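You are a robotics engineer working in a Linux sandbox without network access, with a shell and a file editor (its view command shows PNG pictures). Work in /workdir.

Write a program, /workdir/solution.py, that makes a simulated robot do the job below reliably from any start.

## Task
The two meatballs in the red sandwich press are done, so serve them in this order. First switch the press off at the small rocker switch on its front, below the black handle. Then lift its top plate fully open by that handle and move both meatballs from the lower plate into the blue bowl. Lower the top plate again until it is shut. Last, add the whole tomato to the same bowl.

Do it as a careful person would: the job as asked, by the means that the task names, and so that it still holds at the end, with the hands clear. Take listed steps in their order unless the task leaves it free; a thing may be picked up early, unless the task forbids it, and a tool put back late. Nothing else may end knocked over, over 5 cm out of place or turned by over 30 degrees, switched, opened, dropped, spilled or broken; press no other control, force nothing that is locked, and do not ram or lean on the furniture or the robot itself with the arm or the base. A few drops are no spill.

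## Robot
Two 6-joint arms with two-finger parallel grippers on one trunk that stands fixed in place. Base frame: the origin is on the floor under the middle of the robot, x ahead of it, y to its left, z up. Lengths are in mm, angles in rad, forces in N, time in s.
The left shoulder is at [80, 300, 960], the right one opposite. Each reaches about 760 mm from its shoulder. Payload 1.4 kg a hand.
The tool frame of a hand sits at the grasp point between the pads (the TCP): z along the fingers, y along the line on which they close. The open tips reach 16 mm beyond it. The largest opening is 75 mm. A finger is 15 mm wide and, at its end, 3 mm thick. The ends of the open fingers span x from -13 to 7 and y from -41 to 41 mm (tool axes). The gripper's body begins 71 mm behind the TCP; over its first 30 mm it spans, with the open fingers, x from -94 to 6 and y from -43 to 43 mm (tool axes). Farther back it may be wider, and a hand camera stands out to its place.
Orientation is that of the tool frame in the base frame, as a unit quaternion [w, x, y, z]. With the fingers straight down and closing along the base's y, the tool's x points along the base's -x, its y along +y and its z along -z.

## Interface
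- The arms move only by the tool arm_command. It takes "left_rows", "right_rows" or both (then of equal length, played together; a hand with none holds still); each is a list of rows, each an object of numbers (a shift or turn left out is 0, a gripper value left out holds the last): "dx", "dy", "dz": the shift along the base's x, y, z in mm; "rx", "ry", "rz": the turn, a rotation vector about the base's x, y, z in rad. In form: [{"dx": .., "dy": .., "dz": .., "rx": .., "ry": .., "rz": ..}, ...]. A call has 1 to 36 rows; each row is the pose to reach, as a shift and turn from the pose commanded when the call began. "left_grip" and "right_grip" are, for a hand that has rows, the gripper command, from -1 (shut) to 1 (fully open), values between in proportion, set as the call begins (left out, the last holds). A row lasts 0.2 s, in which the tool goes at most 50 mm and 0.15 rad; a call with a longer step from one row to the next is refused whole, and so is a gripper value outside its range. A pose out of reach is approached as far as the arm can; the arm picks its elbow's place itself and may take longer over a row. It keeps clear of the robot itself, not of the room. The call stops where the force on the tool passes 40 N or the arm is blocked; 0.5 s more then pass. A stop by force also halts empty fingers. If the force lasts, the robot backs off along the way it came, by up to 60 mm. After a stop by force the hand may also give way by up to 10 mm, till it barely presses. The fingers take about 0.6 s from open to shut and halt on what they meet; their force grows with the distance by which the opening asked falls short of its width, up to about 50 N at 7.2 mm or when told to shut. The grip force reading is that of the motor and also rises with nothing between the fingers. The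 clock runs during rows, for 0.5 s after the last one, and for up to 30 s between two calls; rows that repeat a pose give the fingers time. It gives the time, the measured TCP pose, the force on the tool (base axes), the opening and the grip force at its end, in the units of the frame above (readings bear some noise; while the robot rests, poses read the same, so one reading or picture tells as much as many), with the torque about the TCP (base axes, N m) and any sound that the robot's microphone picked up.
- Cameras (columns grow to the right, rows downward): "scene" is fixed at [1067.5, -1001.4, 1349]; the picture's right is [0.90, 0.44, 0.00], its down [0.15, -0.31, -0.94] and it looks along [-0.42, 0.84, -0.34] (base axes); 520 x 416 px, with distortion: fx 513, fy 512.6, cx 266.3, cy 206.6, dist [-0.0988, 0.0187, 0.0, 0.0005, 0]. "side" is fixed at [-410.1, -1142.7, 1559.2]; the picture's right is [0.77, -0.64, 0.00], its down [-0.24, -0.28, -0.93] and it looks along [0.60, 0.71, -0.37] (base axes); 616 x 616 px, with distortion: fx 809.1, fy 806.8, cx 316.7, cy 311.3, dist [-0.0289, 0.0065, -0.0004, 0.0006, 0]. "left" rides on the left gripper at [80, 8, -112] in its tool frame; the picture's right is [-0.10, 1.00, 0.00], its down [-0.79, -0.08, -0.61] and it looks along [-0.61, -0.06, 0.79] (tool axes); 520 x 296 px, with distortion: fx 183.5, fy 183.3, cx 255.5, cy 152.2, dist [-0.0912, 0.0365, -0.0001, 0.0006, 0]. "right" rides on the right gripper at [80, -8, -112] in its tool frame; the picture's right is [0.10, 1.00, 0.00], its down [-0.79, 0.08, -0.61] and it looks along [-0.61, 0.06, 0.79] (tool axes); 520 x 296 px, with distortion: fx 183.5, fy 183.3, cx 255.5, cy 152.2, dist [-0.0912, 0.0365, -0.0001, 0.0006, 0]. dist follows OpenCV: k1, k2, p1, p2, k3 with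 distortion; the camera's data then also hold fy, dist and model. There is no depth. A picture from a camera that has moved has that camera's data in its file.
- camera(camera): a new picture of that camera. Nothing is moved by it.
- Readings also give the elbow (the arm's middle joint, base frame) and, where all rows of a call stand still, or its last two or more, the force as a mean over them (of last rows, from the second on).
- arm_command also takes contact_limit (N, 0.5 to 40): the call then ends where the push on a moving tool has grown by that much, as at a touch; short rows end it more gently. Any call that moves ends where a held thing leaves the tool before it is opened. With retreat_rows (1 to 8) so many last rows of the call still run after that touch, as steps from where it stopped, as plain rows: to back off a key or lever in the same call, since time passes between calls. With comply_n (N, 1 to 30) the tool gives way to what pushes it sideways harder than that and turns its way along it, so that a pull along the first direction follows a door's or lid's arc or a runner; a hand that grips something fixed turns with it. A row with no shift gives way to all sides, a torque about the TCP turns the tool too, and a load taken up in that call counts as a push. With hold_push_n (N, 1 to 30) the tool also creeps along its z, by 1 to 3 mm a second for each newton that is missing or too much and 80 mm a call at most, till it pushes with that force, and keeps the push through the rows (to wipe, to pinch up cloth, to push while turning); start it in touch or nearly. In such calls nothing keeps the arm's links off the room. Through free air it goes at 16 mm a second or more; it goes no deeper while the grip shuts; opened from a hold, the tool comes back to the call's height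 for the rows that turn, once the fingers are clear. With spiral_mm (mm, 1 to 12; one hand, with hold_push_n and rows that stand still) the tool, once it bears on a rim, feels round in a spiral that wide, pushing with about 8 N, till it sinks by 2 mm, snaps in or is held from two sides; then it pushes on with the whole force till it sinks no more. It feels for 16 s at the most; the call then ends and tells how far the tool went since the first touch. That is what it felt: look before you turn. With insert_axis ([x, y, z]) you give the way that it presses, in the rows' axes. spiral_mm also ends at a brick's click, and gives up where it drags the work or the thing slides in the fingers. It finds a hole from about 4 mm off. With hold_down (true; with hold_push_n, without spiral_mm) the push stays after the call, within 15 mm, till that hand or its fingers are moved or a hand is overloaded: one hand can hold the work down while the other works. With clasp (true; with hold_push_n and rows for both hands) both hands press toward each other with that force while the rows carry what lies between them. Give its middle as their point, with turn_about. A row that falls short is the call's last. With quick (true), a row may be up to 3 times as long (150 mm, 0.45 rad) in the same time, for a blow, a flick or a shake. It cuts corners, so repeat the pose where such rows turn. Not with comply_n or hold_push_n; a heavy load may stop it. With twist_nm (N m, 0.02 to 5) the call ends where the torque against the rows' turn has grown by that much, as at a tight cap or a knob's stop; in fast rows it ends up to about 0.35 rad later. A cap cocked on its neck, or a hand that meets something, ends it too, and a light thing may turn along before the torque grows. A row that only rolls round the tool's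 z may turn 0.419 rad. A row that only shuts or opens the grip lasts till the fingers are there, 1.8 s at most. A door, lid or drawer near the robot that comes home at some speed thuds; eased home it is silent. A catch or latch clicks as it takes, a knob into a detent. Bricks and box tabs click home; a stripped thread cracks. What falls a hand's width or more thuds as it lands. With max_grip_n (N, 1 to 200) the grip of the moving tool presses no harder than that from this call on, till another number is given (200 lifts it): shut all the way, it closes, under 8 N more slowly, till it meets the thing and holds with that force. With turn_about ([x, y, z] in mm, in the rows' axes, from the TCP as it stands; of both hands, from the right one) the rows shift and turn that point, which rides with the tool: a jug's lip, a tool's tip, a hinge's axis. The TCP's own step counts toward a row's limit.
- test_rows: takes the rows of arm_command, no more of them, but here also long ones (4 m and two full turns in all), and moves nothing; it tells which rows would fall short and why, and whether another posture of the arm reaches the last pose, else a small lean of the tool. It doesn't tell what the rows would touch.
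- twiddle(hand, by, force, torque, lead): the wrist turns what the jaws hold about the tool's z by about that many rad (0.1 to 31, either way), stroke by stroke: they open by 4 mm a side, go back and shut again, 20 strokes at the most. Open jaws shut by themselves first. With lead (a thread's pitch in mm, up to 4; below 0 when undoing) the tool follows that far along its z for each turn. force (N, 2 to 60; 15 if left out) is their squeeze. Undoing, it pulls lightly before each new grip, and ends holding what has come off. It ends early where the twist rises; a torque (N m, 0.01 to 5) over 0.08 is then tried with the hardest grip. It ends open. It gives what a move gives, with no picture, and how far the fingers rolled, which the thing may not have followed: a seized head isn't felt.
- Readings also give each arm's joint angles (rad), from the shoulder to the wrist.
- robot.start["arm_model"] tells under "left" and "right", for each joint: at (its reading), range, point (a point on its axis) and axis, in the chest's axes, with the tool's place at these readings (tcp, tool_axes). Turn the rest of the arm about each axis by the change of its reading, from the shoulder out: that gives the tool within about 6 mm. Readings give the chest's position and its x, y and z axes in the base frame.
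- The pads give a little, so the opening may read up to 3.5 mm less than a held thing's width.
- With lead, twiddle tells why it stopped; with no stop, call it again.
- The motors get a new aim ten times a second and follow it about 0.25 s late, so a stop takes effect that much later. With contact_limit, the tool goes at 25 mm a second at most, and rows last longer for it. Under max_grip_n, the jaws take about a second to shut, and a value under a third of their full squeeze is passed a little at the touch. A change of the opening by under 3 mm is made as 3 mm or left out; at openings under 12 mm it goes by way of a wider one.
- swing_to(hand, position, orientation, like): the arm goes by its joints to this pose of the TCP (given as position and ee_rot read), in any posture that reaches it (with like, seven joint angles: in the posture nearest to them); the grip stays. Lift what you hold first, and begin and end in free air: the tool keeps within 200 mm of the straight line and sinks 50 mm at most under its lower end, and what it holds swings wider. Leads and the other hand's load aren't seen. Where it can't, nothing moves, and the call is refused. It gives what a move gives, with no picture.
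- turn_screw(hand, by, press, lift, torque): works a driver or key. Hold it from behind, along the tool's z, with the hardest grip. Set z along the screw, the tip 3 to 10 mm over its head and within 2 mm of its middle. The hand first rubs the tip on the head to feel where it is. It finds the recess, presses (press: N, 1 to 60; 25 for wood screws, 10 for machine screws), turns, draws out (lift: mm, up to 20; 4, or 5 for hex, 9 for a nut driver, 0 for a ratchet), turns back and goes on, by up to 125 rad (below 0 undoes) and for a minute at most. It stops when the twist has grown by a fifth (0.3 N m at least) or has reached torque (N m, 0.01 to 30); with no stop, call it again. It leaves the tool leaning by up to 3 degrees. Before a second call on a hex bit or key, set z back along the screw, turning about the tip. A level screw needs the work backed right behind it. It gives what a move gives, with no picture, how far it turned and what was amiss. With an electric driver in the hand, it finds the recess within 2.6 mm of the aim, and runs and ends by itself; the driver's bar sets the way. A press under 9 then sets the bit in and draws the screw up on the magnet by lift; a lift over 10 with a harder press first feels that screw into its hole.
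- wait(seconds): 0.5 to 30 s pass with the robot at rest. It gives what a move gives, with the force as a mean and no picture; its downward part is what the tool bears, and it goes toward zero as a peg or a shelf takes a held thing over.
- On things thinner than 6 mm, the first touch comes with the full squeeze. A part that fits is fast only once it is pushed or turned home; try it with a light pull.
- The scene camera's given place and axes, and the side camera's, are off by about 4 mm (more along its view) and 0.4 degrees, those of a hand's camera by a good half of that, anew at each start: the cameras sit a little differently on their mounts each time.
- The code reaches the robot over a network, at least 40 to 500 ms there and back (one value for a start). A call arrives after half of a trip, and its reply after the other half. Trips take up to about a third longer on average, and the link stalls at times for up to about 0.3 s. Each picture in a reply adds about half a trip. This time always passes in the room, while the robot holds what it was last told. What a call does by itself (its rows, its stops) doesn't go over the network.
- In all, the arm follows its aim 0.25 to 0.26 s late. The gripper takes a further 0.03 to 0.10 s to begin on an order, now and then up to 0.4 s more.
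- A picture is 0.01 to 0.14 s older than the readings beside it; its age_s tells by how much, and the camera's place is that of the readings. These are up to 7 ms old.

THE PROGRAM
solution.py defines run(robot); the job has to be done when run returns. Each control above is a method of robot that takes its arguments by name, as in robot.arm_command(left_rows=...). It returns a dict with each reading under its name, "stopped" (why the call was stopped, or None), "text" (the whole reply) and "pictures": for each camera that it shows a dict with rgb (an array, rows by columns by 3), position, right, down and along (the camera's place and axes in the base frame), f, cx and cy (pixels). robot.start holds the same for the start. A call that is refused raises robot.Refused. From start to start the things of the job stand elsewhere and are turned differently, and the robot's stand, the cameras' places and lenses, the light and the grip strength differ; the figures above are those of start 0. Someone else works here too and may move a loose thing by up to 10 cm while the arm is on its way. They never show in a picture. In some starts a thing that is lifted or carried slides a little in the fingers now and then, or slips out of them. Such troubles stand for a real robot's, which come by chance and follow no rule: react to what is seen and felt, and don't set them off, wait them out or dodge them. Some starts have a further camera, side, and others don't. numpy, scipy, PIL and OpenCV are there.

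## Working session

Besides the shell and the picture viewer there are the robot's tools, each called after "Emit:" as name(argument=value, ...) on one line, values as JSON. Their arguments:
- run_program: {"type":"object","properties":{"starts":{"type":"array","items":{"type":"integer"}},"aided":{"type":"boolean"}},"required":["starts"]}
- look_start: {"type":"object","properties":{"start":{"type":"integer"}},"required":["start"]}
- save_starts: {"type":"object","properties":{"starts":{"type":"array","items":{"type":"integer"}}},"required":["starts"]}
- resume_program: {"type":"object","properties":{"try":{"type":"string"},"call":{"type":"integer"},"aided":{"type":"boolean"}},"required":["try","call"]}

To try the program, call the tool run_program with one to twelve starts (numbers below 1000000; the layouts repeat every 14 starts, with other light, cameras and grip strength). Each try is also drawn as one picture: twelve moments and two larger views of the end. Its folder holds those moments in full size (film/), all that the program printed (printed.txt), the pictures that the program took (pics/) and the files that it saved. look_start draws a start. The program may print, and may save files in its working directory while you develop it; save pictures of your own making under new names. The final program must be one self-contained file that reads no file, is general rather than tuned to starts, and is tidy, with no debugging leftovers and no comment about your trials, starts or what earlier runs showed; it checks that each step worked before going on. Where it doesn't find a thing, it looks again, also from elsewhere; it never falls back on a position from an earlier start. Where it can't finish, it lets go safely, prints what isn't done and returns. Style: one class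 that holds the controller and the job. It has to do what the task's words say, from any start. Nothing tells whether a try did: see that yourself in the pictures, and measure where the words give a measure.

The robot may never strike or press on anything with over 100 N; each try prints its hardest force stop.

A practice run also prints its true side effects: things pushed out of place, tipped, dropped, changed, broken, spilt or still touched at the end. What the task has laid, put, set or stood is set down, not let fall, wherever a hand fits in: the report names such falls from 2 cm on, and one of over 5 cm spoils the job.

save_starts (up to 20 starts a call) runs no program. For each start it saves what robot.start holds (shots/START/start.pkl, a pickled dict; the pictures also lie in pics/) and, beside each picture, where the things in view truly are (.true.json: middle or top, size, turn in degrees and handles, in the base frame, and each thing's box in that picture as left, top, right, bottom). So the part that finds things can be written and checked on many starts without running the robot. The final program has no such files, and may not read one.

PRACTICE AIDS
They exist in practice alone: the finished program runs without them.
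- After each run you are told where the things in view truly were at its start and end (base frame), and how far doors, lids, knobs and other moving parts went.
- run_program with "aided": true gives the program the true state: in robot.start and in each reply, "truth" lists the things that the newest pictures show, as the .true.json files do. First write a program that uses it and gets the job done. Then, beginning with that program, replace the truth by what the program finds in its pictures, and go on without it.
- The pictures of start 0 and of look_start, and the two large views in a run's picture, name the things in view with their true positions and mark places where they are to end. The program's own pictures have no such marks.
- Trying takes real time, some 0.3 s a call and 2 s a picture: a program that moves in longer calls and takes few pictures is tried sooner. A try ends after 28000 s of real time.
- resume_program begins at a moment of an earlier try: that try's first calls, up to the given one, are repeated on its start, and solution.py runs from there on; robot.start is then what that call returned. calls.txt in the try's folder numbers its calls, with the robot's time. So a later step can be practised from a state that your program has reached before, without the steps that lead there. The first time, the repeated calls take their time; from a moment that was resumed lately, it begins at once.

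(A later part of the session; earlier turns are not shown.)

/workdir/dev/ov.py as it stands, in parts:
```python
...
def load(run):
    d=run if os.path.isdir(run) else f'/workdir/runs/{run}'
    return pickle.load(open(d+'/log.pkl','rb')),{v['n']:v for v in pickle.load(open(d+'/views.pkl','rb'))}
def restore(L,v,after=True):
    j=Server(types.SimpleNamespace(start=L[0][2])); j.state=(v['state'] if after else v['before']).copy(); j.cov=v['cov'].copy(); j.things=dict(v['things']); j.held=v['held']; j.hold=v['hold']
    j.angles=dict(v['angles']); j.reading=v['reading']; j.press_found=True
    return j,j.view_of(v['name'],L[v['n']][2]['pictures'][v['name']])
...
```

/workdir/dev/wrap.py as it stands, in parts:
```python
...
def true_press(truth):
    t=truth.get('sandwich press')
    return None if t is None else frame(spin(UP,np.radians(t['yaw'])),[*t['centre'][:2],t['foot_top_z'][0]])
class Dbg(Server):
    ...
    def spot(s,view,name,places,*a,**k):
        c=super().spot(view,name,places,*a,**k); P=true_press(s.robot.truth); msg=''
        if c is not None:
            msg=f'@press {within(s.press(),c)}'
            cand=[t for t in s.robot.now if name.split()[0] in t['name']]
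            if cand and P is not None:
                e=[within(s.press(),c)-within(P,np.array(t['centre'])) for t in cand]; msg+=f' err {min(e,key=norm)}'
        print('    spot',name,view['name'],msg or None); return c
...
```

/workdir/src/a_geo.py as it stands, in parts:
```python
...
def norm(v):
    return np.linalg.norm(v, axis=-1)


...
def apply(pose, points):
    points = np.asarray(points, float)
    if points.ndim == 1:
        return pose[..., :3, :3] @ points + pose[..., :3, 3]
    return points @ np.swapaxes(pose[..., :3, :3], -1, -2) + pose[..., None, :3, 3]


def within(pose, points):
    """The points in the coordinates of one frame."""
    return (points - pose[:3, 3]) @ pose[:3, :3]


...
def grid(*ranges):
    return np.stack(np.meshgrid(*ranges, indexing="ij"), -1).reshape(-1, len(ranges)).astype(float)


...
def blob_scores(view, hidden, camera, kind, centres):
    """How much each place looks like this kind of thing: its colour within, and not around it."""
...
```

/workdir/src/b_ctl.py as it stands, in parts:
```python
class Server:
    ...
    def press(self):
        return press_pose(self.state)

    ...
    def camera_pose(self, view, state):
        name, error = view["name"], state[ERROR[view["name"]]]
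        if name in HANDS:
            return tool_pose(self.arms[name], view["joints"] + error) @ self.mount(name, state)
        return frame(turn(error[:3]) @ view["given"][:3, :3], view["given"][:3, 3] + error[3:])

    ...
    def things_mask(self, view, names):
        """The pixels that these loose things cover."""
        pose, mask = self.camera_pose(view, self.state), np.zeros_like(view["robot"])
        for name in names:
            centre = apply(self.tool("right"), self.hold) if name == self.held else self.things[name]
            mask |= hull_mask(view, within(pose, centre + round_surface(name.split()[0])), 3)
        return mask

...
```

```bash
cd /workdir; cat src/c_job.py; cat solution.py; cat dev/wrap.py; cat build.sh
```

```text
    # ---- The switch ----

    def switch_pose(self, axes, back):
        """The pose(s) with the leading edge of the shut fingers this far before the rocker's lower half."""
        press = self.press()
        lead = np.tanh(press[:3, 1] @ axes / 0.2) * (5, 0, 0) + (-0.5, 0, 16 + 0.7 * back)
        return holding(axes, apply(press, ROCKER_OFF - (0, 0.3 * back, 0)), lead)

    def plan_switch(self):
        """The tool axes that meet the rocker as squarely as the things around it allow."""
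        options = np.radians(grid(np.arange(-45, 46, 7.5), np.arange(15, 61, 5), (-110, -90, -70, 70, 90, 110)))
        axes = aim(*(options + (self.state[3] + np.pi / 2, 0, 0)).T)
        score = -4 * options[:, 0] ** 2 - 6 * options[:, 1] ** 2 - 4 * np.cos(options[:, 2]) ** 2
        room = np.full(len(axes), 14.0)
        for back in (0, 30, 70):
            joints, possible = self.solve("right", self.switch_pose(axes, back), 0.1)
            room = np.minimum(room, np.where(possible, self.room("right", joints, 0, ("base", "rocker")), -np.inf))
        best = np.argmax(score + 0.5 * room)
        if room[best] < 1:
            raise RuntimeError("there is no way to the switch")
        return axes[best]

    # ---- The lid ----

    def handle_pose(self, plan, angle, depth):
        """The pose(s) of the left hand at a lid angle, with the bar this deep between the fingers."""
        along, yaw, roll, pitch_shut, pitch_open = np.asarray(plan).T
        pitch = pitch_shut + (pitch_open - pitch_shut) * angle / OPEN
        axes = self.press()[:3, :3] @ spin((-1, 0, 0), pitch) @ aim(np.pi / 2 + yaw, 0, roll)
        bar = apply(self.press() @ lid_pose(angle), BAR) + np.multiply.outer(along, self.press()[:3, 0])
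        return holding(axes, bar, (-8, 0, -depth))

    def plan_lid(self):
        """Where and how to hold the bar so that it turns in the fingers as little as the reach allows."""
        plans = grid((-60, -30, 0, 30), *(np.radians(degrees) for degrees in (
            (-24, -16, -8, 0, 8, 16, 24), (-90, 90), np.arange(0, 51, 5), np.arange(-10, 61, 5))))
        poses = [(angle, 12) for angle in np.linspace(SHUT - 0.04, OPEN + 0.04, 7)] + [(AJAR, -45), (OPEN, -45)]
        for angle, depth in poses:
            plans = plans[self.solve("left", self.handle_pose(plans, angle, depth), 0.1)[1]]
        plans = plans[np.argsort(plans[:, 3] - plans[:, 4] + 2 * plans[:, 1] ** 2)]
        for batch in np.array_split(plans, len(plans) // 60 + 1):
            for angle, depth in poses:
                joints = self.solve("left", self.handle_pose(batch, angle, depth))[0]
                batch = batch[self.room("left", joints, 50, lid_angle=angle) > 7]
            if len(batch):
                return batch[0]
        raise RuntimeError("the handle is out of reach")


import sys; sys.path.insert(0,'/workdir/dev')
from wrap import *
def run(robot):
    j=Dbg(Spy(robot))
    try:
        j.survey()
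        axes=j.plan_switch(); print('axes',axes*100)
        j.grip('right',0,20)
        j.travel('right',j.switch_pose(axes,70)); j.look('right')
        for back in (35,18,9,3,-2):
            j.line_to('right',j.switch_pose(axes,back)); j.look('right')
            print('   tip',within(j.press(),apply(j.tool('right'),(0,0,16))),'wanted',within(j.press(),apply(j.switch_pose(axes,back),(0,0,16))))
        for f in (2,3,4.5,6,8,11):
            j.push('right',(0,0,16),f*unit(j.press()[:3,1]+0.5*axes[:,2])); j.look('right'); j.look('scene')
            print('  f',f,' tip',within(j.press(),apply(j.tool('right'),(0,0,16))))
            if j.robot.truth['sandwich press switch']['now']<0: break
        j.line_to('right',j.switch_pose(axes,35)); j.look('right')
        j.line_to('right',j.switch_pose(axes,70)); j.look('right')
        j.grip('right',75)
        j.park('right')
        plan=j.plan_lid(); print('plan',plan[0],np.degrees(plan[1:]))
        j.look_at('left',apply(j.press(),BAR),100)
        j.travel('left',j.handle_pose(plan,j.state[4],-45)); j.look('left')
        for back in (-15,10):
            j.line_to('left',j.handle_pose(plan,j.state[4],back)); j.look('left')
        j.grip('left',30);j.grip('left',0,15,4); j.look('left'); j.on_handle=True
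        a=j.state[4]
        def swing(a,b):
            path=j.solve('left',np.array([j.handle_pose(plan,x,10) for x in np.linspace(a,b,10)]))[0]
            j.follow('left',path,14)
            tip=within(j.press(),apply(j.tool('left'),(-8,0,-12)))-HINGE
            j.state[4]=np.arctan2(tip[2],-tip[1])-0.047; j.doubt(4,0.05)
            print('  asked',np.degrees(b),'hand angle',np.degrees(j.state[4]),'radius',norm(tip[1:]),'u',tip[0])
            j.look('scene'); j.look('left')
            if 'side' in j.fixed_cameras: j.look('side')
            j.look('right')
            bar=apply(j.press()@lid_pose(j.state[4]),BAR+(plan[0],0,0)); print('  bar in tool',within(j.tool('left'),bar))
        for b in np.radians([30,55,80,97,102]):
            swing(a,b); a=b
        j.grip('left',50); j.on_handle=False; j.doubt(4,0.03)
        j.look('scene'); j.look('left')
        j.line_to('left',j.handle_pose(plan,j.state[4],-45)); j.look('left');j.look('scene')
        j.grip('left',75)
        for k in range(4): j.look_at('left',apply(j.press(),(-50,-30,120)),100)
        j.park('left')
        for k in range(9): j.look_at('right',apply(j.press(),j.random.uniform((-80,-100,60),(200,0,200))),j.random.uniform(30,130))
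    except Exception: traceback.print_exc(file=sys.stdout)
    finally: finish()
import sys,pickle,time,traceback,re
sys.path.insert(0,'/workdir')
import numpy as np, cv2, job
from job import *
np.set_printoptions(precision=1,suppress=True,linewidth=200)
LOG=[];VIEWS=[]
class Spy:
    def __init__(s,r): s.r=r; s.start=r.start; s.Refused=r.Refused; LOG.append(('start',{},r.start)); s.truth={}; s.note(r.start); s.npic=0
    def note(s,o):
        s.now=o.get('truth',[])
        for t in s.now: s.truth[t['name']]=t
    def __getattr__(s,name):
        def f(**k):
            o=getattr(s.r,name)(**k); LOG.append((name,k,o)); s.note(o)
            if name!='camera':
                h='left' if 'left_rows' in k else 'right'
                extra=[l for l in o['text'].split('\n') if not re.match(r'(clock|left|right|chest)',l)]
                print(f"[{len(LOG)-1}] t={o['clock']} {h} n={len(k.get(h+'_rows',[]))} p={np.array(o[h+'_position'])} F={np.array(o[h+'_contact_force'])} w={o[h+'_grip_width']} f={o[h+'_finger_force']}",*extra, o['stopped'] or '')
            return o
        return f
def true_press(truth):
    t=truth.get('sandwich press')
    return None if t is None else frame(spin(UP,np.radians(t['yaw'])),[*t['centre'][:2],t['foot_top_z'][0]])
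class Dbg(Server):
    def fit_press(s,*a,**k):
        r=super().fit_press(*a,**k); s.fits=getattr(s,'fits',[])+[(int(r[2]),round(float(r[3]),2))]; return r
    def look(s,cam):
        s.fits=[]; before=s.state.copy(); cov=s.cov.copy(); t=time.process_time()
        T0=np.linalg.inv(s.press())@s.tool(cam) if cam in HANDS else None
        v=super().look(cam); v['n']=len(LOG)-1
        VIEWS.append(dict(n=v['n'],name=cam,before=before,cov=cov,state=s.state.copy(),things=dict(s.things),held=s.held,hold=s.hold,angles=dict(s.angles),reading={k:x for k,x in s.reading.items() if k!='pictures'},aligned=v['aligned']))
        msg=f"[{v['n']}] look {cam} {s.fits} lid={np.degrees(s.state[4]):.1f}"
        tr=s.robot.truth
        if 'sandwich press plate' in tr: msg+=f" (true {tr['sandwich press plate']['now']}, sw {tr.get('sandwich press switch',{}).get('now')})"
        if cam in HANDS:
            T=np.linalg.inv(s.press())@s.tool(cam)
            msg+=f" tool@press {T[:3,3]} jump {T[:3,3]-T0[:3,3]} {np.degrees(turn_between(T0,T))} mount {s.state[MOUNT[cam]]}"
        print(msg,f'cpu {time.process_time()-t:.1f}')
        return v
    def spot(s,view,name,places,*a,**k):
        c=super().spot(view,name,places,*a,**k); P=true_press(s.robot.truth); msg=''
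        if c is not None:
            msg=f'@press {within(s.press(),c)}'
            cand=[t for t in s.robot.now if name.split()[0] in t['name']]
            if cand and P is not None:
                e=[within(s.press(),c)-within(P,np.array(t['centre'])) for t in cand]; msg+=f' err {min(e,key=norm)}'
        print('    spot',name,view['name'],msg or None); return c
def finish():
    pickle.dump(LOG,open('log.pkl','wb')); pickle.dump(VIEWS,open('views.pkl','wb'))
cd /workdir; cat src/a_geo.py src/b_ctl.py src/c_job.py > job.py
```

```bash
cd /workdir; for s in 8 2 4; do echo == $s; sed -n 1,75p runs/005_start$s/printed.txt | grep -v "^    spot" | cut -c1-220 | sed -n 12,62p; done
```

```text
== 8
 [ -0.  -90.6 -42.3]]
[10] t=17.6 right n=3 p=[406.3 -58.5 913.9] F=[ 0.5 -0.3 -0.2] w=0.0 f=0.1 
[11] t=22.6 right n=22 p=[507.5 -36.  801.9] F=[0.4 0.7 2.7] w=0.0 f=0.1 
[12] look right [(76, 0.54)] lid=8.1 (true 8.0, sw 7.0) tool@press [ 111.1 -215.9   48.8] jump [3.9 2.9 1.4] [-0.4 -0.1 -0.8] mount [0.3 0.4 1. ] cpu 0.2
[13] t=24.3 right n=4 p=[531.5 -15.2 794.5] F=[-2.5 -2.9  3.2] w=0.0 f=0.2 
[14] look right [(62, 0.48), (63, 0.49), (63, 0.49), (63, 0.49), (63, 0.49), (63, 0.49)] lid=8.1 (true 8.0, sw 7.0) tool@press [ 109.1 -184.    40.8] jump [-0.6  0.7  0.8] [-0.2  0.1 -0. ] mount [0.5 0.4 1.2] cpu 0.8
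   tip [ 111.1 -169.6   34. ] wanted [ 110.7 -169.    31.9]
[15] t=26.4 right n=3 p=[543.8  -4.  788.1] F=[-4.7 -4.   5.1] w=0.0 f=0.1 
[16] look right [(60, 0.48), (60, 0.48), (60, 0.48), (57, 0.46), (57, 0.46), (59, 0.48)] lid=8.1 (true 8.0, sw 7.0) tool@press [ 106.  -167.5   34. ] jump [-2.8  1.5  1.6] [0.1 0.1 0.2] mount [0.6 0.4 1.3] cpu 0.7
   tip [ 107.8 -153.1   27.2] wanted [ 112.2 -153.2   26.8]
[17] t=28.3 right n=2 p=[553.6  -3.6 785.4] F=[-2.6 -2.2  2.8] w=0.0 f=0.0 
[18] look right [(51, 0.42), (50, 0.41), (52, 0.43), (53, 0.43), (52, 0.43), (51, 0.42)] lid=8.1 (true 8.0, sw 7.0) tool@press [ 110.1 -159.    31.1] jump [-1.9  1.   1. ] [-0.  0.  0.] mount [0.6 0.4 1.3] cpu 0.6
   tip [ 112.  -144.7   24.3] wanted [ 112.9 -144.8   24.2]
[19] t=30.1 right n=2 p=[558.4  -2.5 780.7] F=[-2.2 -1.7  2.6] w=0.0 f=0.1 
[20] look right [(40, 0.34), (41, 0.35), (42, 0.36), (39, 0.33), (40, 0.34), (40, 0.34)] lid=8.1 (true 8.0, sw 7.0) tool@press [ 111.5 -154.3   26.4] jump [-1.2  0.6  0.6] [-0.1 -0.  -0. ] mount [0.6 0.4 1.3] cpu 0.6
   tip [ 113.5 -140.    19.5] wanted [ 113.4 -139.2   22.4]
[21] t=32.0 right n=2 p=[560.3  -0.2 774.5] F=[-4.1 -3.   3.3] w=0.0 f=0.0 
[22] look right [(56, 0.47), (55, 0.46), (36, 0.31), (36, 0.3), (53, 0.45), (55, 0.46)] lid=8.1 (true 8.0, sw 7.0) tool@press [ 107.6 -152.3   19.8] jump [-5.8  0.2  0.3] [-0.3 -0.2  0.5] mount [0.6 0.4 1.3] cpu 0.8
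   tip [ 109.4 -138.1   12.6] wanted [ 113.8 -134.6   20.9]
[23] t=35.5 right n=10 p=[561.6   0.9 773.5] F=[-2.8 -1.2  1.8] w=0.0 f=0.2 
[24] look right [(63, 0.52)] lid=8.1 (true 8.0, sw 7.0) tool@press [ 106.7 -150.5   18.8] jump [-1.4  1.2  1.7] [ 0.1 -0.   0.1] mount [0.6 0.4 1.3] cpu 0.1
[25] look scene [(234, 0.9)] lid=8.1 (true 8.0, sw 7.0) cpu 0.1
  f 2  tip [ 108.4 -136.4   11.6]
[26] t=38.5 right n=10 p=[562.    0.8 773.1] F=[-2.9 -1.4  1.8] w=0.0 f=0.1 
[27] look right [(57, 0.48), (56, 0.47), (56, 0.47), (57, 0.48), (58, 0.49), (58, 0.49)] lid=8.1 (true 8.0, sw 7.0) tool@press [ 107.  -150.4   18.5] jump [-1.3  0.3  0.5] [-0.1 -0.   0. ] mount [0.6 0.4 1.3] cpu 0.6
[28] look scene [(236, 0.9)] lid=8.1 (true 8.0, sw 7.0) cpu 0.1
  f 3  tip [ 108.7 -136.2   11.2]
[29] t=42.1 right n=10 p=[562.1   0.7 773.2] F=[-1.9 -0.6  1.4] w=0.0 f=0.0 
[30] look right [(52, 0.44), (53, 0.45), (52, 0.44), (52, 0.44), (52, 0.44), (53, 0.45)] lid=8.1 (true 8.0, sw 7.0) tool@press [ 107.6 -150.4   18.4] jump [-1.4  0.6  0.7] [-0.  0. -0.] mount [0.6 0.4 1.3] cpu 0.6
[31] look scene [(237, 0.9)] lid=8.1 (true 8.0, sw 7.0) cpu 0.1
  f 4.5  tip [ 109.3 -136.2   11.2]
[32] t=45.6 right n=10 p=[562.4   0.9 772.8] F=[-0.3 -0.4  0.3] w=0.0 f=0.1 
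[33] look right [(64, 0.53)] lid=8.1 (true 8.0, sw 7.0) tool@press [ 107.7 -149.8   18.1] jump [-1.5  0.9  0.8] [0.1 0.1 0. ] mount [0.6 0.4 1.3] cpu 0.1
[34] look scene [(239, 0.91)] lid=8.1 (true 8.0, sw 7.0) cpu 0.1
  f 6  tip [ 109.4 -135.6   10.9]
[35] t=48.7 right n=10 p=[562.9   1.  772.4] F=[-0.3 -0.6  0.2] w=0.0 f=0.1 
[36] look right [(61, 0.51)] lid=8.1 (true 8.0, sw 7.0) tool@press [ 107.7 -149.2   17.8] jump [-1.5  0.9  1.2] [0.1 0.  0.1] mount [0.6 0.4 1.3] cpu 0.1
[37] look scene [(239, 0.91)] lid=8.1 (true 8.0, sw 7.0) cpu 0.1
  f 8  tip [ 109.4 -135.    10.6]
[38] t=51.8 right n=10 p=[563.    1.  772.4] F=[0.7 0.2 1.1] w=0.0 f=0.1 
[39] look right [(65, 0.54)] lid=8.1 (true 8.0, sw 7.0) tool@press [ 108.4 -149.2   17.8] jump [-1.2  0.7  1.1] [ 0.  -0.1 -0. ] mount [0.5 0.4 1.3] cpu 0.1
[40] look scene [(239, 0.91)] lid=8.1 (true 8.0, sw 7.0) cpu 0.1
  f 11  tip [ 110.1 -135.    10.6]
[41] t=53.8 right n=5 p=[535.1 -20.1 786.4] F=[ 3.6  1.5 -4.2] w=0.0 f=0.0 
[42] look right [(74, 0.58)] lid=8.1 (true 8.0, sw 7.0) tool@press [ 110.3 -185.5   32.1] jump [-0.5 -0.4  1.8] [ 0.  -0.  -0.1] mount [0.6 0.4 1.3] cpu 0.1
[43] t=55.5 right n=4 p=[507.6 -33.3 803.7] F=[ 2.1  1.6 -3.1] w=0.0 f=0.1 
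[44] look right [(83, 0.59)] lid=8.1 (true 8.0, sw 7.0) tool@press [ 108.3 -214.6   50.4] jump [2.1 0.8 2.8] [ 0.2 -0.1 -0.6] mount [0.7 0.4 1.4] cpu 0.1
[45] t=57.4 right n=3 p=[507.1 -33.8 803.7] F=[ 1.9  1.6 -4.1] w=75.0 f=0.0 
[46] t=62.8 right n=24 p=[ 382.7 -356.5 1000.8] F=[ 0.5  0.7 -3.1] w=75.0 f=0.0 
plan -60.0 [-8. 90.  5.  5.]
[47] t=65.7 left n=11 p=[ 314.6  208.8 1017.2] F=[-1.2 -1.4 -1.2] w=75.0 f=0.1 
== 2
 [ -0.   86.6 -50. ]]
[10] t=22.0 right n=3 p=[331.7 -56.1 896. ] F=[2.3 2.4 0.3] w=0.0 f=0.0 
[11] t=25.6 right n=13 p=[448.6 -68.1 804.2] F=[-5.5 -0.9  4.5] w=0.0 f=0.1 
[12] look right [(139, 0.81)] lid=7.1 (true 7.0, sw 7.0) tool@press [ 148.2 -201.3   57.3] jump [ 2.4 -1.2  1.2] [-0.1 -0.2 -0.4] mount [-1.8 -0.1  3.9] cpu 0.2
[13] t=27.9 right n=4 p=[461.  -38.4 790.1] F=[-5.8 -2.7  3.8] w=0.0 f=0.1 
[14] look right [(128, 0.82)] lid=7.1 (true 7.0, sw 7.0) tool@press [ 131.3 -174.4   43.9] jump [-0.2 -0.2  0.5] [-0.4 -0.  -0.1] mount [-1.7 -0.1  4. ] cpu 0.1
   tip [ 121.6 -164.5   36. ] wanted [ 121.4 -165.4   33.8]
[15] t=30.1 right n=3 p=[469.  -24.6 782.7] F=[-3.9 -0.8  3.1] w=0.0 f=0.0 
[16] look right [(114, 0.83)] lid=7.1 (true 7.0, sw 7.0) tool@press [ 124.1 -160.2   36.3] jump [-0.2 -0.3  0.5] [-0.3 -0.  -0.1] mount [-1.7 -0.1  3.9] cpu 0.1
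   tip [ 114.4 -150.3   28.3] wanted [ 114.1 -153.    27.8]
[17] t=32.0 right n=2 p=[471.8 -20.8 776.6] F=[-5.5 -3.4  3.3] w=0.0 f=0.1 
[18] look right [(107, 0.83)] lid=7.2 (true 7.0, sw 7.0) tool@press [ 122.7 -156.3   30.2] jump [-0.1 -0.6 -0. ] [-0.3  0.  -0. ] mount [-1.8 -0.   3.9] cpu 0.1
   tip [ 113.  -146.5   22.1] wanted [ 110.3 -146.4   24.6]
[19] t=33.9 right n=2 p=[473.4 -19.9 771.3] F=[-5.7 -4.5  3.3] w=0.0 f=0.2 
[20] look right [(91, 0.74)] lid=7.2 (true 7.0, sw 7.0) tool@press [ 123.2 -154.9   24.5] jump [0.7 0.1 0.9] [-0.1 -0.  -0.1] mount [-1.8 -0.   3.8] cpu 0.1
   tip [ 113.6 -145.1   16.3] wanted [ 107.7 -142.1   22.5]
[21] t=35.8 right n=2 p=[473.  -17.3 768.9] F=[-7.1 -9.   3.6] w=0.0 f=0.0 
[22] look right [(78, 0.66)] lid=7.2 (true 6.9, sw 7.0) tool@press [ 121.1 -154.3   22.2] jump [0.3 0.  0.9] [ 0.1 -0.1  0. ] mount [-1.8 -0.   3.8] cpu 0.1
   tip [ 111.5 -144.6   13.9] wanted [ 105.6 -138.4   20.8]
[23] t=39.3 right n=10 p=[473.1 -17.5 769. ] F=[-5.3 -8.1  3.6] w=0.0 f=0.1 
[24] look right [(89, 0.76)] lid=7.2 (true 7.0, sw 7.0) tool@press [ 121.7 -154.5   22.2] jump [ 0.1 -0.3  0. ] [-0.2  0.  -0. ] mount [-1.8 -0.   3.8] cpu 0.1
[25] look scene [(132, 0.98)] lid=7.2 (true 7.0, sw 7.0) cpu 0.1
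  f 2  tip [ 112.  -144.9   13.8]
[26] t=43.4 right n=10 p=[473.1 -17.4 769.1] F=[-0.5 -7.3  0.9] w=0.0 f=0.0 
[27] look right [(93, 0.79)] lid=7.2 (true 6.9, sw 7.0) tool@press [ 121.8 -155.1   22.3] jump [-0.1 -0.5 -0.1] [-0.2 -0.   0. ] mount [-1.8 -0.   3.8] cpu 0.1
[28] look scene [(132, 0.98)] lid=7.2 (true 6.9, sw 7.0) cpu 0.1
  f 3  tip [ 112.1 -145.5   14. ]
[29] t=47.6 right n=10 p=[473.1 -17.4 768.9] F=[-2.2 -7.2  3.7] w=0.0 f=0.1 
[30] look right [(95, 0.81)] lid=7.2 (true 6.9, sw 7.0) tool@press [ 121.8 -155.4   22.4] jump [0.2 0.3 0.7] [-0.1 -0.  -0.1] mount [-1.8 -0.   3.8] cpu 0.1
[31] look scene [(132, 0.98)] lid=7.2 (true 6.9, sw 7.0) cpu 0.1
  f 4.5  tip [ 112.  -145.9   14.1]
[32] t=51.8 right n=10 p=[473.  -17.3 768.8] F=[-7.7 -9.6  4.9] w=0.0 f=0.0 
[33] look right [(95, 0.81)] lid=7.2 (true 6.9, sw 7.0) tool@press [ 121.9 -155.7   22.6] jump [0.4 0.4 1.1] [ 0.  -0.1 -0. ] mount [-1.8 -0.   3.8] cpu 0.1
[34] look scene [(132, 0.98)] lid=7.2 (true 6.9, sw 7.0) cpu 0.1
  f 6  tip [ 112.1 -146.1   14.2]
[35] t=55.8 right n=10 p=[473.2 -17.4 769.1] F=[ 1.  -7.4  0.7] w=0.0 f=0.1 
[36] look right [(97, 0.82)] lid=7.2 (true 6.9, sw 7.0) tool@press [ 121.7 -155.9   22.6] jump [-0.2  0.6  1.3] [-0. -0. -0.] mount [-1.8 -0.   3.8] cpu 0.1
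[37] look scene [(132, 0.98)] lid=7.2 (true 6.9, sw 7.0) cpu 0.1
  f 8  tip [ 111.9 -146.3   14.3]
[38] t=60.0 right n=10 p=[473.1 -17.3 769. ] F=[-2.2 -7.7  1.8] w=0.0 f=0.0 
[39] look right [(97, 0.82)] lid=7.2 (true 6.9, sw 7.0) tool@press [ 121.6 -156.1   22.6] jump [-0.5  0.1  0.9] [-0.   0.   0.1] mount [-1.8 -0.   3.8] cpu 0.1
[40] look scene [(133, 0.99)] lid=7.2 (true 6.9, sw 7.0) cpu 0.1
  f 11  tip [ 111.8 -146.5   14.3]
[41] t=62.8 right n=4 p=[461.2 -21.1 787.8] F=[ 4.5  2.4 -3.6] w=0.0 f=0.0 
[42] look right [(109, 0.84)] lid=7.2 (true 7.0, sw 7.0) tool@press [ 119.3 -166.6   41.4] jump [0.9 1.3 0.5] [ 0.1 -0.1 -0.1] mount [-1.7 -0.   3.8] cpu 0.1
[43] t=65.3 right n=5 p=[451.1 -62.9 801.7] F=[ 3.4  1.6 -3.1] w=0.0 f=0.2 
[44] look right [(133, 0.77)] lid=7.2 (true 7.0, sw 7.0) tool@press [ 146.7 -198.1   56.4] jump [-0.6  1.2  1.2] [ 0.2 -0.2  0.1] mount [-1.7 -0.   3.9] cpu 0.1
[45] t=67.8 right n=3 p=[449.3 -63.1 801.5] F=[ 3.5  1.3 -2.8] w=75.1 f=0.1 
[46] t=71.4 right n=14 p=[ 377.5 -352.8  994.6] F=[ 0.   1.6 -3.6] w=75.1 f=0.0 
plan -60.0 [-8. 90. 10. 35.]
[47] t=74.8 left n=12 p=[ 218.   196.9 1052.4] F=[ 0.9  1.1 -2. ] w=75.1 f=0.1 
== 4
 [ -0.  -90.6 -42.3]]
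[10] t=18.8 right n=3 p=[ 262.2 -318.3  919.7] F=[ 1.  -0.9  1.3] w=0.0 f=0.1 
[11] t=24.1 right n=23 p=[467.9 -46.9 796.7] F=[0.3 0.1 0.3] w=0.0 f=0.0 
[12] look right [(118, 0.77)] lid=7.4 (true 7.4, sw 7.0) tool@press [ 119.7 -215.1   48.3] jump [ 4.8 -0.3 -2.1] [-0.8 -0.7 -0.2] mount [-2.   0.5  3. ] cpu 0.2
[13] t=25.9 right n=4 p=[490.  -19.5 790.3] F=[-2.8 -2.1  2.5] w=0.0 f=0.0 
[14] look right [(101, 0.74)] lid=7.5 (true 7.4, sw 7.0) tool@press [ 110.3 -181.6   41.7] jump [ 1.7  0.5 -0.2] [-0.1 -0.2 -0.1] mount [-2.   0.5  3. ] cpu 0.1
   tip [ 110.3 -167.    35.1] wanted [ 110.8 -168.7   31.9]
[15] t=27.5 right n=3 p=[503.6 -11.3 784.1] F=[-2.1 -1.8  2.7] w=0.0 f=0.0 
[16] look right [(97, 0.72)] lid=7.5 (true 7.4, sw 7.0) tool@press [ 109.9 -165.6   35.1] jump [-0.4  1.  -0. ] [ 0.  -0.2  0.2] mount [-1.9  0.5  3. ] cpu 0.1
   tip [ 109.9 -151.1   28.4] wanted [ 110.8 -152.8   26.8]
[17] t=28.8 right n=2 p=[510.7  -6.5 780.8] F=[-2.4 -1.6  3.7] w=0.0 f=0.0 
[18] look right [(99, 0.73)] lid=7.5 (true 7.4, sw 7.0) tool@press [ 109.6 -157.    32. ] jump [0.7 1.4 0.4] [ 0.1 -0.1 -0. ] mount [-1.9  0.5  3. ] cpu 0.1
   tip [ 109.5 -142.5   25.3] wanted [ 110.8 -144.4   24.2]
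[19] t=30.2 right n=2 p=[514.3  -6.2 776.5] F=[-3.4 -1.9  1.8] w=0.0 f=0.0 
[20] look right [(97, 0.72)] lid=7.5 (true 7.4, sw 7.0) tool@press [ 111.8 -154.    27.5] jump [ 1.5  0.8 -0.2] [-0.  -0.1 -0.1] mount [-1.9  0.5  3. ] cpu 0.1
   tip [ 111.8 -139.5   20.7] wanted [ 110.8 -138.8   22.4]
[21] t=31.5 right n=2 p=[514.9  -4.2 769.5] F=[-4.  -3.9  5. ] w=0.0 f=0.0 
[22] look right [(89, 0.68)] lid=7.5 (true 7.4, sw 7.0) tool@press [ 111.4 -152.3   20.2] jump [3.1 1.3 0.3] [ 0.1 -0.2 -0.3] mount [-1.9  0.5  3. ] cpu 0.1
   tip [ 111.5 -137.9   13.1] wanted [ 110.8 -134.1   20.9]
[23] t=34.5 right n=10 p=[515.8  -3.4 769.2] F=[ 0.5 -0.4 -0.6] w=0.0 f=0.0 
[24] look right [(88, 0.67)] lid=7.5 (true 7.4, sw 7.0) tool@press [ 111.4 -151.3   19.6] jump [ 1.   0.9 -0.3] [ 0.  -0.1 -0. ] mount [-1.9  0.5  3. ] cpu 0.1
[25] look scene [(239, 0.96)] lid=7.5 (true 7.4, sw 7.0) cpu 0.1
  f 2  tip [ 111.5 -136.9   12.4]
[26] t=37.7 right n=10 p=[516.4  -3.4 768.9] F=[ 1.   0.  -1.9] w=0.0 f=0.1 
[27] look right [(85, 0.64)] lid=7.5 (true 7.4, sw 7.0) tool@press [ 111.2 -150.9   19.2] jump [0.6 1.  0. ] [ 0.1 -0.2 -0. ] mount [-2.   0.5  3. ] cpu 0.1
[28] look scene [(240, 0.97)] lid=7.5 (true 7.4, sw 7.0) cpu 0.1
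  f 3  tip [ 111.3 -136.5   12. ]
[29] t=41.0 right n=10 p=[515.6  -1.7 769.1] F=[-2.1 -2.5 -1.8] w=0.0 f=0.1 
[30] look right [(89, 0.67)] lid=7.5 (true 7.4, sw 7.0) tool@press [ 111.4 -150.6   19.1] jump [2.4 0.6 0. ] [ 0.  -0.2 -0.1] mount [-2.   0.5  2.9] cpu 0.1
[31] look scene [(238, 0.96)] lid=7.5 (true 7.4, sw 7.0) cpu 0.1
  f 4.5  tip [ 111.4 -136.2   12. ]
[32] t=44.2 right n=10 p=[516.9  -3.1 768.8] F=[-1.  -0.6 -0.6] w=0.0 f=0.0 
[33] look right [(91, 0.69)] lid=7.5 (true 7.4, sw 7.0) tool@press [ 111.3 -150.2   18.9] jump [ 0.8  0.9 -0.1] [ 0.  -0.2  0. ] mount [-2.1  0.5  2.9] cpu 0.1
[34] look scene [(237, 0.96)] lid=7.5 (true 7.4, sw 7.0) cpu 0.1
  f 6  tip [ 111.3 -135.8   11.7]
[35] t=47.4 right n=10 p=[516.7  -2.8 768.5] F=[0.2 0.5 0.7] w=0.0 f=0.0 
[36] look right [(94, 0.71)] lid=7.5 (true 7.4, sw 7.0) tool@press [ 111.4 -149.9   18.7] jump [1.8 1.2 0.6] [ 0.1 -0.1 -0.1] mount [-2.1  0.5  2.8] cpu 0.1
[37] look scene [(239, 0.97)] lid=7.5 (true 7.4, sw 7.0) cpu 0.1
  f 8  tip [ 111.3 -135.5   11.6]
[38] t=50.6 right n=10 p=[516.7  -2.9 768.4] F=[-2.2 -2.1  3.7] w=0.0 f=0.1 
[39] look right [(91, 0.69)] lid=7.5 (true 7.4, sw 7.0) tool@press [ 112.4 -149.8   18.9] jump [2.5 0.8 0.2] [ 0.1 -0.1 -0.2] mount [-2.1  0.5  2.8] cpu 0.1
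[40] look scene [(237, 0.96)] lid=7.5 (true 7.4, sw 7.0) cpu 0.1
  f 11  tip [ 112.4 -135.5   11.8]
[41] t=52.8 right n=5 p=[486.7 -22.1 784.5] F=[ 2.8  0.3 -3.3] w=0.0 f=0.0 
[42] look right [(102, 0.72)] lid=7.5 (true 7.4, sw 7.0) tool@press [ 111.  -184.9   34.9] jump [ 1.8  0.8 -0. ] [ 0.1 -0.  -0.1] mount [-2.2  0.5  2.8] cpu 0.1
[43] t=54.6 right n=4 p=[462.3 -39.5 799.9] F=[ 3.1  1.2 -4.6] w=0.0 f=0.0 
[44] look right [(117, 0.75)] lid=7.5 (true 7.4, sw 7.0) tool@press [ 110.5 -215.2   51. ] jump [1.1 0.1 0.1] [-0.1  0.  -0.1] mount [-2.   0.5  2.9] cpu 0.1
[45] t=56.6 right n=3 p=[462.1 -39.7 800.8] F=[ 1.   1.2 -1.7] w=75.0 f=0.1 
[46] t=62.2 right n=25 p=[ 370.9 -354.2  992.9] F=[-0.6  1.2 -3. ] w=75.0 f=0.1 
plan -60.0 [-8. 90. 10. 20.]
[47] t=64.8 left n=9 p=[295.1 165.7 998.8] F=[ 3.4 -0.2  1.2] w=75.0 f=0.1 
```

```bash
cd /workdir; cat dev/rock.py; cat dev/ov.py; ls runs/005_start8; cat runs/005_start8/*.txt | grep -i switch | head -20; python -c "
import json;d=json.load(open('shots/8/pics/000_scene.true.json')) if 0 else None"; ls shots/8 shots/8/*
```

```text
from ov import *
L,V=load(sys.argv[1]);ims=[]
for n in map(int,sys.argv[2:]):
    j,view=restore(L,V[n]);K=np.linalg.inv(j.press())@j.camera_pose(view,j.state);c=np.array([105,-133,27.]);C=K[:3,3];half=32;sc=8
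    w=unit(c-C);e=unit(np.cross(w,[0,0,1]));up=np.cross(e,w)
    a,b=np.meshgrid(np.arange(-half,half,1/sc),np.arange(half*.8,-half*.8,-1/sc));X=c+a[...,None]*e+b[...,None]*up
    px=project(view,within(K,X)).astype(np.float32);im=cv2.remap(view['rgb'][...,::-1].copy(),px[...,0],px[...,1],cv2.INTER_CUBIC)
    def pr(X):
        d=X-C;d=d/(d@w)[:,None]*np.linalg.norm(c-C);return np.c_[(d@e+half)*sc,(half*.8-d@up)*sc].astype(np.int32)
    R=spin((-1,0,0),np.radians(7))
    cv2.polylines(im,[pr(np.array([110.3,-133,26.7])+np.array([(-7,-2.5,-10),(7,-2.5,-10),(7,-2.5,10),(-7,-2.5,10)])@R.T)],True,(0,255,0),1)
    cv2.drawMarker(im,tuple(int(x) for x in pr(LAMP[None])[0]),(255,0,0),cv2.MARKER_CROSS,10)
    for s in(-1,1):
      T=np.linalg.inv(j.press())@j.tool('right'); cv2.polylines(im,[pr(apply(T,[(-8,s*2.5,16),(7,s*2.5,16)]))],False,(0,255,255),1)
    cv2.putText(im,f'{n} el{np.degrees(np.arcsin(-w[2])):.0f}',(5,20),0,.6,(255,0,0),2);ims.append(im)
ims+=[ims[0]*0]*(-len(ims)%4)
cv2.imwrite('../v/ov.png',np.vstack([np.hstack(ims[i:i+4]) for i in range(0,len(ims),4)]))
import sys,pickle,types,os
sys.path.insert(0,'/workdir')
import numpy as np,cv2,job
from job import *
np.set_printoptions(precision=2,suppress=True,linewidth=200)
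def load(run):
    d=run if os.path.isdir(run) else f'/workdir/runs/{run}'
    return pickle.load(open(d+'/log.pkl','rb')),{v['n']:v for v in pickle.load(open(d+'/views.pkl','rb'))}
def restore(L,v,after=True):
    j=Server(types.SimpleNamespace(start=L[0][2])); j.state=(v['state'] if after else v['before']).copy(); j.cov=v['cov'].copy(); j.things=dict(v['things']); j.held=v['held']; j.hold=v['hold']
    j.angles=dict(v['angles']); j.reading=v['reading']; j.press_found=True
    return j,j.view_of(v['name'],L[v['n']][2]['pictures'][v['name']])
def draw(j,view,sc=2,marks=True,gamma=0.7):
    im=(255*(view['rgb'][...,::-1]/255.)**gamma).astype(np.uint8)
    hid=view['robot']|j.things_mask(view,j.things)
    im=cv2.resize(im,None,fx=sc,fy=sc,interpolation=cv2.INTER_CUBIC)
    if marks:
        cs,_=cv2.findContours(cv2.resize(hid.astype(np.uint8),None,fx=sc,fy=sc,interpolation=cv2.INTER_NEAREST),cv2.RETR_LIST,cv2.CHAIN_APPROX_SIMPLE); cv2.drawContours(im,cs,-1,(255,128,0),1)
        cam=j.camera_pose(view,j.state); K=np.linalg.inv(j.press())@cam
        X,N,C,_=press_edges(j.state[4],K[:3,3]); px=project(view,within(K,X)); ac=unit(project(view,within(K,X+.3*N))-px)
        sh,fo,se=edge_shifts(view,hid,px,ac,C,4)
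        P=lambda p:tuple(int(x) for x in (p+.5)*sc)
        for p,a,s,f,e in zip(px,ac,sh,fo,se):
            if e:
                cv2.circle(im,P(p),1,(0,255,0) if f else (255,0,255),-1)
                if f: cv2.line(im,P(p),P(p+a*s),(0,255,255),1)
        for X,c in((ROCKER_OFF,(255,255,0)),(LAMP,(255,255,255))):
            x=within(K,X)
            if x[2]>0: cv2.drawMarker(im,P(project(view,x)),c,cv2.MARKER_CROSS,8)
        if view['name'] in HANDS:
            for p in project(view,within(j.mount(view['name'],j.state),finger_edges(j.width(view['name']))[0])): cv2.circle(im,P(p),1,(0,160,255),-1)
    return im
if __name__=='__main__':
    L,V=load(sys.argv[1]); sc=float(sys.argv[2]); marks=int(sys.argv[3]); ims=[]
    for n in map(int,sys.argv[4:]):
        j,view=restore(L,V[n]); im=draw(j,view,sc,marks)
        if view['name'] in HANDS: im=np.ascontiguousarray(im[::-1,::-1])
        cv2.putText(im,str(n),(5,22),0,.8,(0,255,255),2); ims.append(im)
    cols=max(1,int(2100//ims[0].shape[1])); h=max(i.shape[0] for i in ims); w=max(i.shape[1] for i in ims)
    M=np.zeros((-(-len(ims)//cols)*h,min(cols,len(ims))*w,3),np.uint8)
    for k,i in enumerate(ims): M[k//cols*h:k//cols*h+i.shape[0],k%cols*w:k%cols*w+i.shape[1]]=i
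    cv2.imwrite('/workdir/v/ov.png',M)
calls.txt
film
film.png
log.pkl
pics
printed.txt
solution.py
views.pkl
shots/8/start.pkl

shots/8:
pics
start.pkl

shots/8/pics:
000_left.json
000_left.png
000_left.true.json
000_right.json
000_right.png
000_right.true.json
000_scene.json
000_scene.png
000_scene.true.json
000_side.json
000_side.png
000_side.true.json
```

```bash
cd /workdir/dev; python - <<'E'
from ov import *
from wrap import true_press
import json
L,V=load('005_start4')
tr={}
for n,k,o in L[:30]:
    for t in o.get('truth',[]): tr[t['name']]=t
for n in tr:
    if 'press' in n: print(tr[n])
P=true_press(tr); print(P)
t=tr['sandwich press switch']
for k,v in t.items():
    try:
        v=np.array(v,float)
        if v.shape[-1]==3: print(k,within(P,v))
    except Exception as e: pass
E
python rock.py 005_start4 14 16 18 20 22 24 39 42
```

```text
{'name': 'sandwich press switch', 'centre': [530.0, 2.0, 767.0], 'handles': [[530.0, 2.0, 760.0]], 'moves': 'turns', 'axis': [0.57, -0.82, 0.0], 'pivot': [532.0, 3.0, 768.0], 'now': 7.0, 'shut_open': [-7.0, 7.0]}
{'name': 'sandwich press plate', 'centre': [564.0, 160.0, 851.0], 'handles': [[433.0, 68.0, 864.0]], 'moves': 'turns', 'axis': [-0.57, 0.82, 0.0], 'pivot': [676.0, 238.0, 811.0], 'now': 7.4, 'shut_open': [0.0, 100.0]}
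{'name': 'sandwich press', 'centre': [579.0, 171.0, 774.0], 'size': [300.0, 263.0, 67.0], 'yaw': -55.0, 'tilt': 0, 'foot_top_z': [740.0, 807.0]}
{'name': 'sandwich press cord', 'centre': [707.0, 331.0, 775.0], 'corners': [[803.0, 307.0, 755.0], [699.0, 399.0, 791.0], [638.0, 365.0, 775.0], [689.0, 247.0, 754.0]], 'top_z': 792.0}
{'name': 'sandwich press plug', 'centre': [800.0, 350.0, 754.0], 'size': [26.0, 24.0, 28.0], 'yaw': -90.0, 'tilt': 0, 'foot_top_z': [740.0, 768.0]}
[[  0.6   0.8   0.  579. ]
 [ -0.8   0.6   0.  171. ]
 [  0.    0.    1.  740. ]
 [  0.    0.    0.    1. ]]
centre [ 110.3 -137.1   27. ]
handles [[ 110.3 -137.1   20. ]]
axis [-191.  -572.4 -740. ]
pivot [ 110.7 -134.9   28. ]
```

View /workdir/v/ov.png

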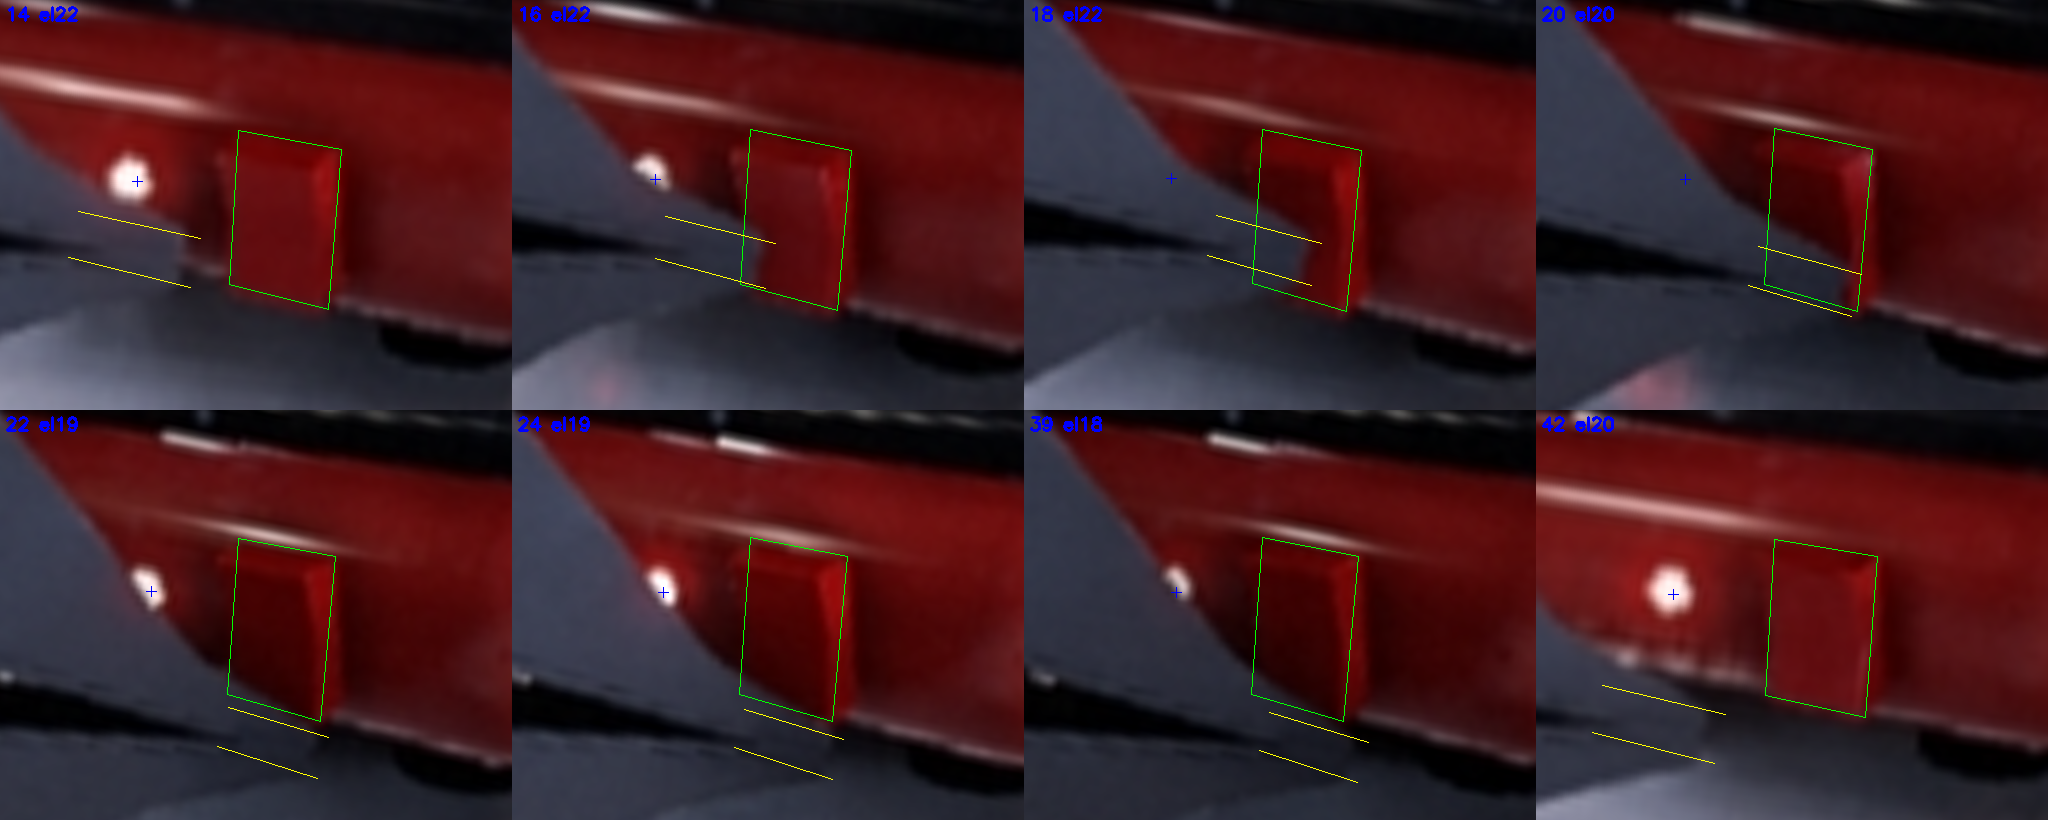

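```bash
cd /workdir; sh build.sh; cd dev; cat > ball1.py <<'E'
from ov import *
from wrap import true_press
import time
for run in sys.argv[1:]:
    L,V=load(run); tr={}
    for i,(n,k,o) in enumerate(L):
        for t in o.get('truth',[]): tr[t['name']]=t
        if i in V and tr['sandwich press plate']['now']>95 and V[i]['name']!='left':
            j,view=restore(L,V[i]); P=true_press(tr)
            balls=[within(P,np.array(t['centre'])) for nm,t in tr.items() if 'meatball' in nm]
            places=apply(j.press(),grid(np.arange(-125,126,2.5),np.arange(-110,80,2.5),[75]))
            out=[]
            for k in (1,2,3):
                cam=j.camera_pose(view,j.state); sc=blob_scores(view,view['robot']|j.things_mask(view,[n for n in j.things if n!='bowl']),cam,'meatball',places).max()
                c=j.spot(view,f'meatball {k}',places)
                if c is None: out.append(f'none({sc:.2f})'); break
                j.things[f'meatball {k}']=c
                out.append(f"{sc:.2f} {min([within(j.press(),c)-b for b in balls],key=norm)}")
            print(run,i,V[i]['name'],V[i]['aligned'],f'd={norm(cam[:3,3]-apply(j.press(),balls[0])):.0f}',*out)
E
python ball1.py 005_start8 005_start2 005_start4; python - <<'E'
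import pickle,numpy as np
s=pickle.load(open('/workdir/shots/1/start.pkl','rb'))
print(np.degrees(s['arm_model']['right']['range']).round())
E
```

```text
005_start8 79 scene True d=1101 1.00 [ 2.2  1.1 -1. ] 1.00 [171.5 -16.5  -0.9] none(0.29)
005_start8 81 side True d=1430 1.00 [-0.3  1.9 -0.2] 1.00 [173.1 -17.4  -0.1] none(0.41)
005_start8 82 right True d=643 1.00 [171.  -15.2  -1. ] none(0.29)
005_start8 84 scene True d=1100 1.00 [ 1.3  0.5 -0.9] 1.00 [170.8 -17.6  -0.9] none(0.41)
005_start8 88 scene True d=1100 1.00 [ 1.4  0.5 -0.9] 1.00 [170.3 -18.4  -0.8] none(0.41)
005_start8 100 right True d=398 0.88 [-0.4  2.3 -0.5] 0.88 [168.1 -18.5  -0.6] 0.64 [180.   56.    0.9]
005_start8 102 right True d=494 1.00 [168.8 -19.3  -0.9] 0.94 [-1.4  1.5 -0.4] none(0.48)
005_start8 104 right True d=425 1.00 [168.6 -18.7  -0.9] 0.88 [-0.8  2.4 -0.2] none(0.79)
005_start8 106 right True d=462 1.00 [168.5 -19.3  -1. ] 0.94 [-0.8  0.5 -0. ] none(0.68)
005_start8 108 right True d=405 1.00 [-1.8  2.1 -0.4] 0.88 [168.9 -19.3  -1. ] none(0.65)
005_start8 110 right True d=354 1.00 [0.3 2.3 0.1] 0.94 [169.  -21.4  -0.3] none(0.58)
005_start8 112 right True d=332 1.00 [-0.6  3.7 -0.4] 1.00 [170.  -19.8  -1.3] none(0.52)
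005_start8 114 right True d=361 1.00 [-0.4  1.8  0.1] 0.94 [169.9 -20.4  -0.4] none(0.60)
005_start8 116 right True d=494 1.00 [-1.   1.9 -0.1] 0.94 [168.2 -20.   -0.8] none(0.70)
005_start2 79 scene True d=1348 0.88 [97.6  2.8  0.6] 1.00 [ 4.5  1.3 -2.7] none(0.18)
005_start2 81 side True d=1408 1.00 [ 1.1 -0.9 -0.3] 1.00 [93.6  2.  -0.1] none(0.41)
005_start2 82 right True d=551 1.00 [90.3  2.2 -0.3] none(0.20)
005_start2 84 scene True d=1348 0.88 [97.9  2.6  0.6] 1.00 [ 5.4  0.7 -2.9] none(0.18)
005_start2 88 scene True d=1348 0.94 [98.   2.7  0.7] 1.00 [ 4.   1.1 -3.1] none(0.18)
005_start2 100 right True d=343 1.00 [ 0.6 -2.7 -0.8] 1.00 [90.8  2.4 -0.2] none(0.35)
005_start2 102 right True d=322 1.00 [ 2.6 -1.2 -1.4] 1.00 [91.4  3.5 -0.3] none(0.18)
005_start2 104 right True d=392 1.00 [ 3.9 -1.  -1.8] 1.00 [92.1  4.6  0.1] none(0.18)
005_start2 106 right True d=317 1.00 [ 5.2 -0.7 -2.2] 1.00 [92.4  3.9 -0.4] none(0.18)
005_start2 108 right True d=269 1.00 [ 1.7 -2.4 -1.1] 1.00 [91.6  0.2  0. ] none(0.53)
005_start2 110 right True d=444 1.00 [ 6.4 -2.  -1.3] 1.00 [92.9  3.5 -0.3] none(0.06)
005_start2 112 right True d=344 1.00 [ 5.  -0.8 -2.2] 1.00 [92.6  3.9 -0.5] none(0.18)
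005_start2 114 right True d=356 1.00 [ 4.5 -1.2 -2. ] 1.00 [92.6  4.3 -0.3] none(0.29)
005_start2 116 right True d=342 1.00 [ 5.  -1.7 -1.9] 1.00 [92.2  4.4 -0.3] none(0.18)
005_start4 79 scene True d=1330 1.00 [ 1.4  3.3 -0.1] 1.00 [89.5  3.1 -0.3] none(0.43)
005_start4 81 side True d=1412 1.00 [88.6  0.5 -0. ] none(0.88)
005_start4 82 right True d=589 1.00 [88.3  2.2 -1.1] none(0.10)
005_start4 84 scene True d=1330 1.00 [ 0.9  2.7 -0.2] 1.00 [88.7  3.2 -0.4] none(0.48)
005_start4 88 scene True d=1330 1.00 [ 0.8  3.2 -0.1] 1.00 [88.5  3.1 -0.3] none(0.49)
005_start4 100 right True d=340 0.94 [-0.4  3.3 -0.3] 0.94 [88.4  0.6 -0.3] none(0.29)
005_start4 102 right True d=335 1.00 [-0.5  2.7 -0.3] 1.00 [88.6  2.  -1. ] none(0.18)
005_start4 104 right True d=408 1.00 [-0.2  2.5 -0.3] 1.00 [88.3  3.1 -0.9] none(0.12)
005_start4 106 right True d=323 1.00 [-1.   2.9 -0.5] 0.94 [88.3  1.5 -0.7] none(0.18)
005_start4 108 right True d=316 1.00 [-0.9  3.9 -1. ] 1.00 [87.5  0.8 -0.9] none(0.24)
005_start4 110 right True d=444 1.00 [ 0.9  1.2 -0.1] 1.00 [89.8  2.  -0.6] none(0.06)
005_start4 112 right True d=369 1.00 [ 1.9  1.9 -0.2] 1.00 [89.   2.8 -0.7] none(0.06)
005_start4 114 right True d=379 1.00 [88.4  2.8 -0.8] 0.94 [ 0.   3.8 -0.9] none(0.13)
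005_start4 116 right True d=362 1.00 [ 0.4  3.  -0.6] 1.00 [89.1  2.6 -0.6] none(0.00)
[[-148.  173.]
 [ -88.  118.]
 [   0.    0.]
 [   2.  175.]
 [ -88.   88.]
 [   2.  178.]
 [-118.  118.]]
```

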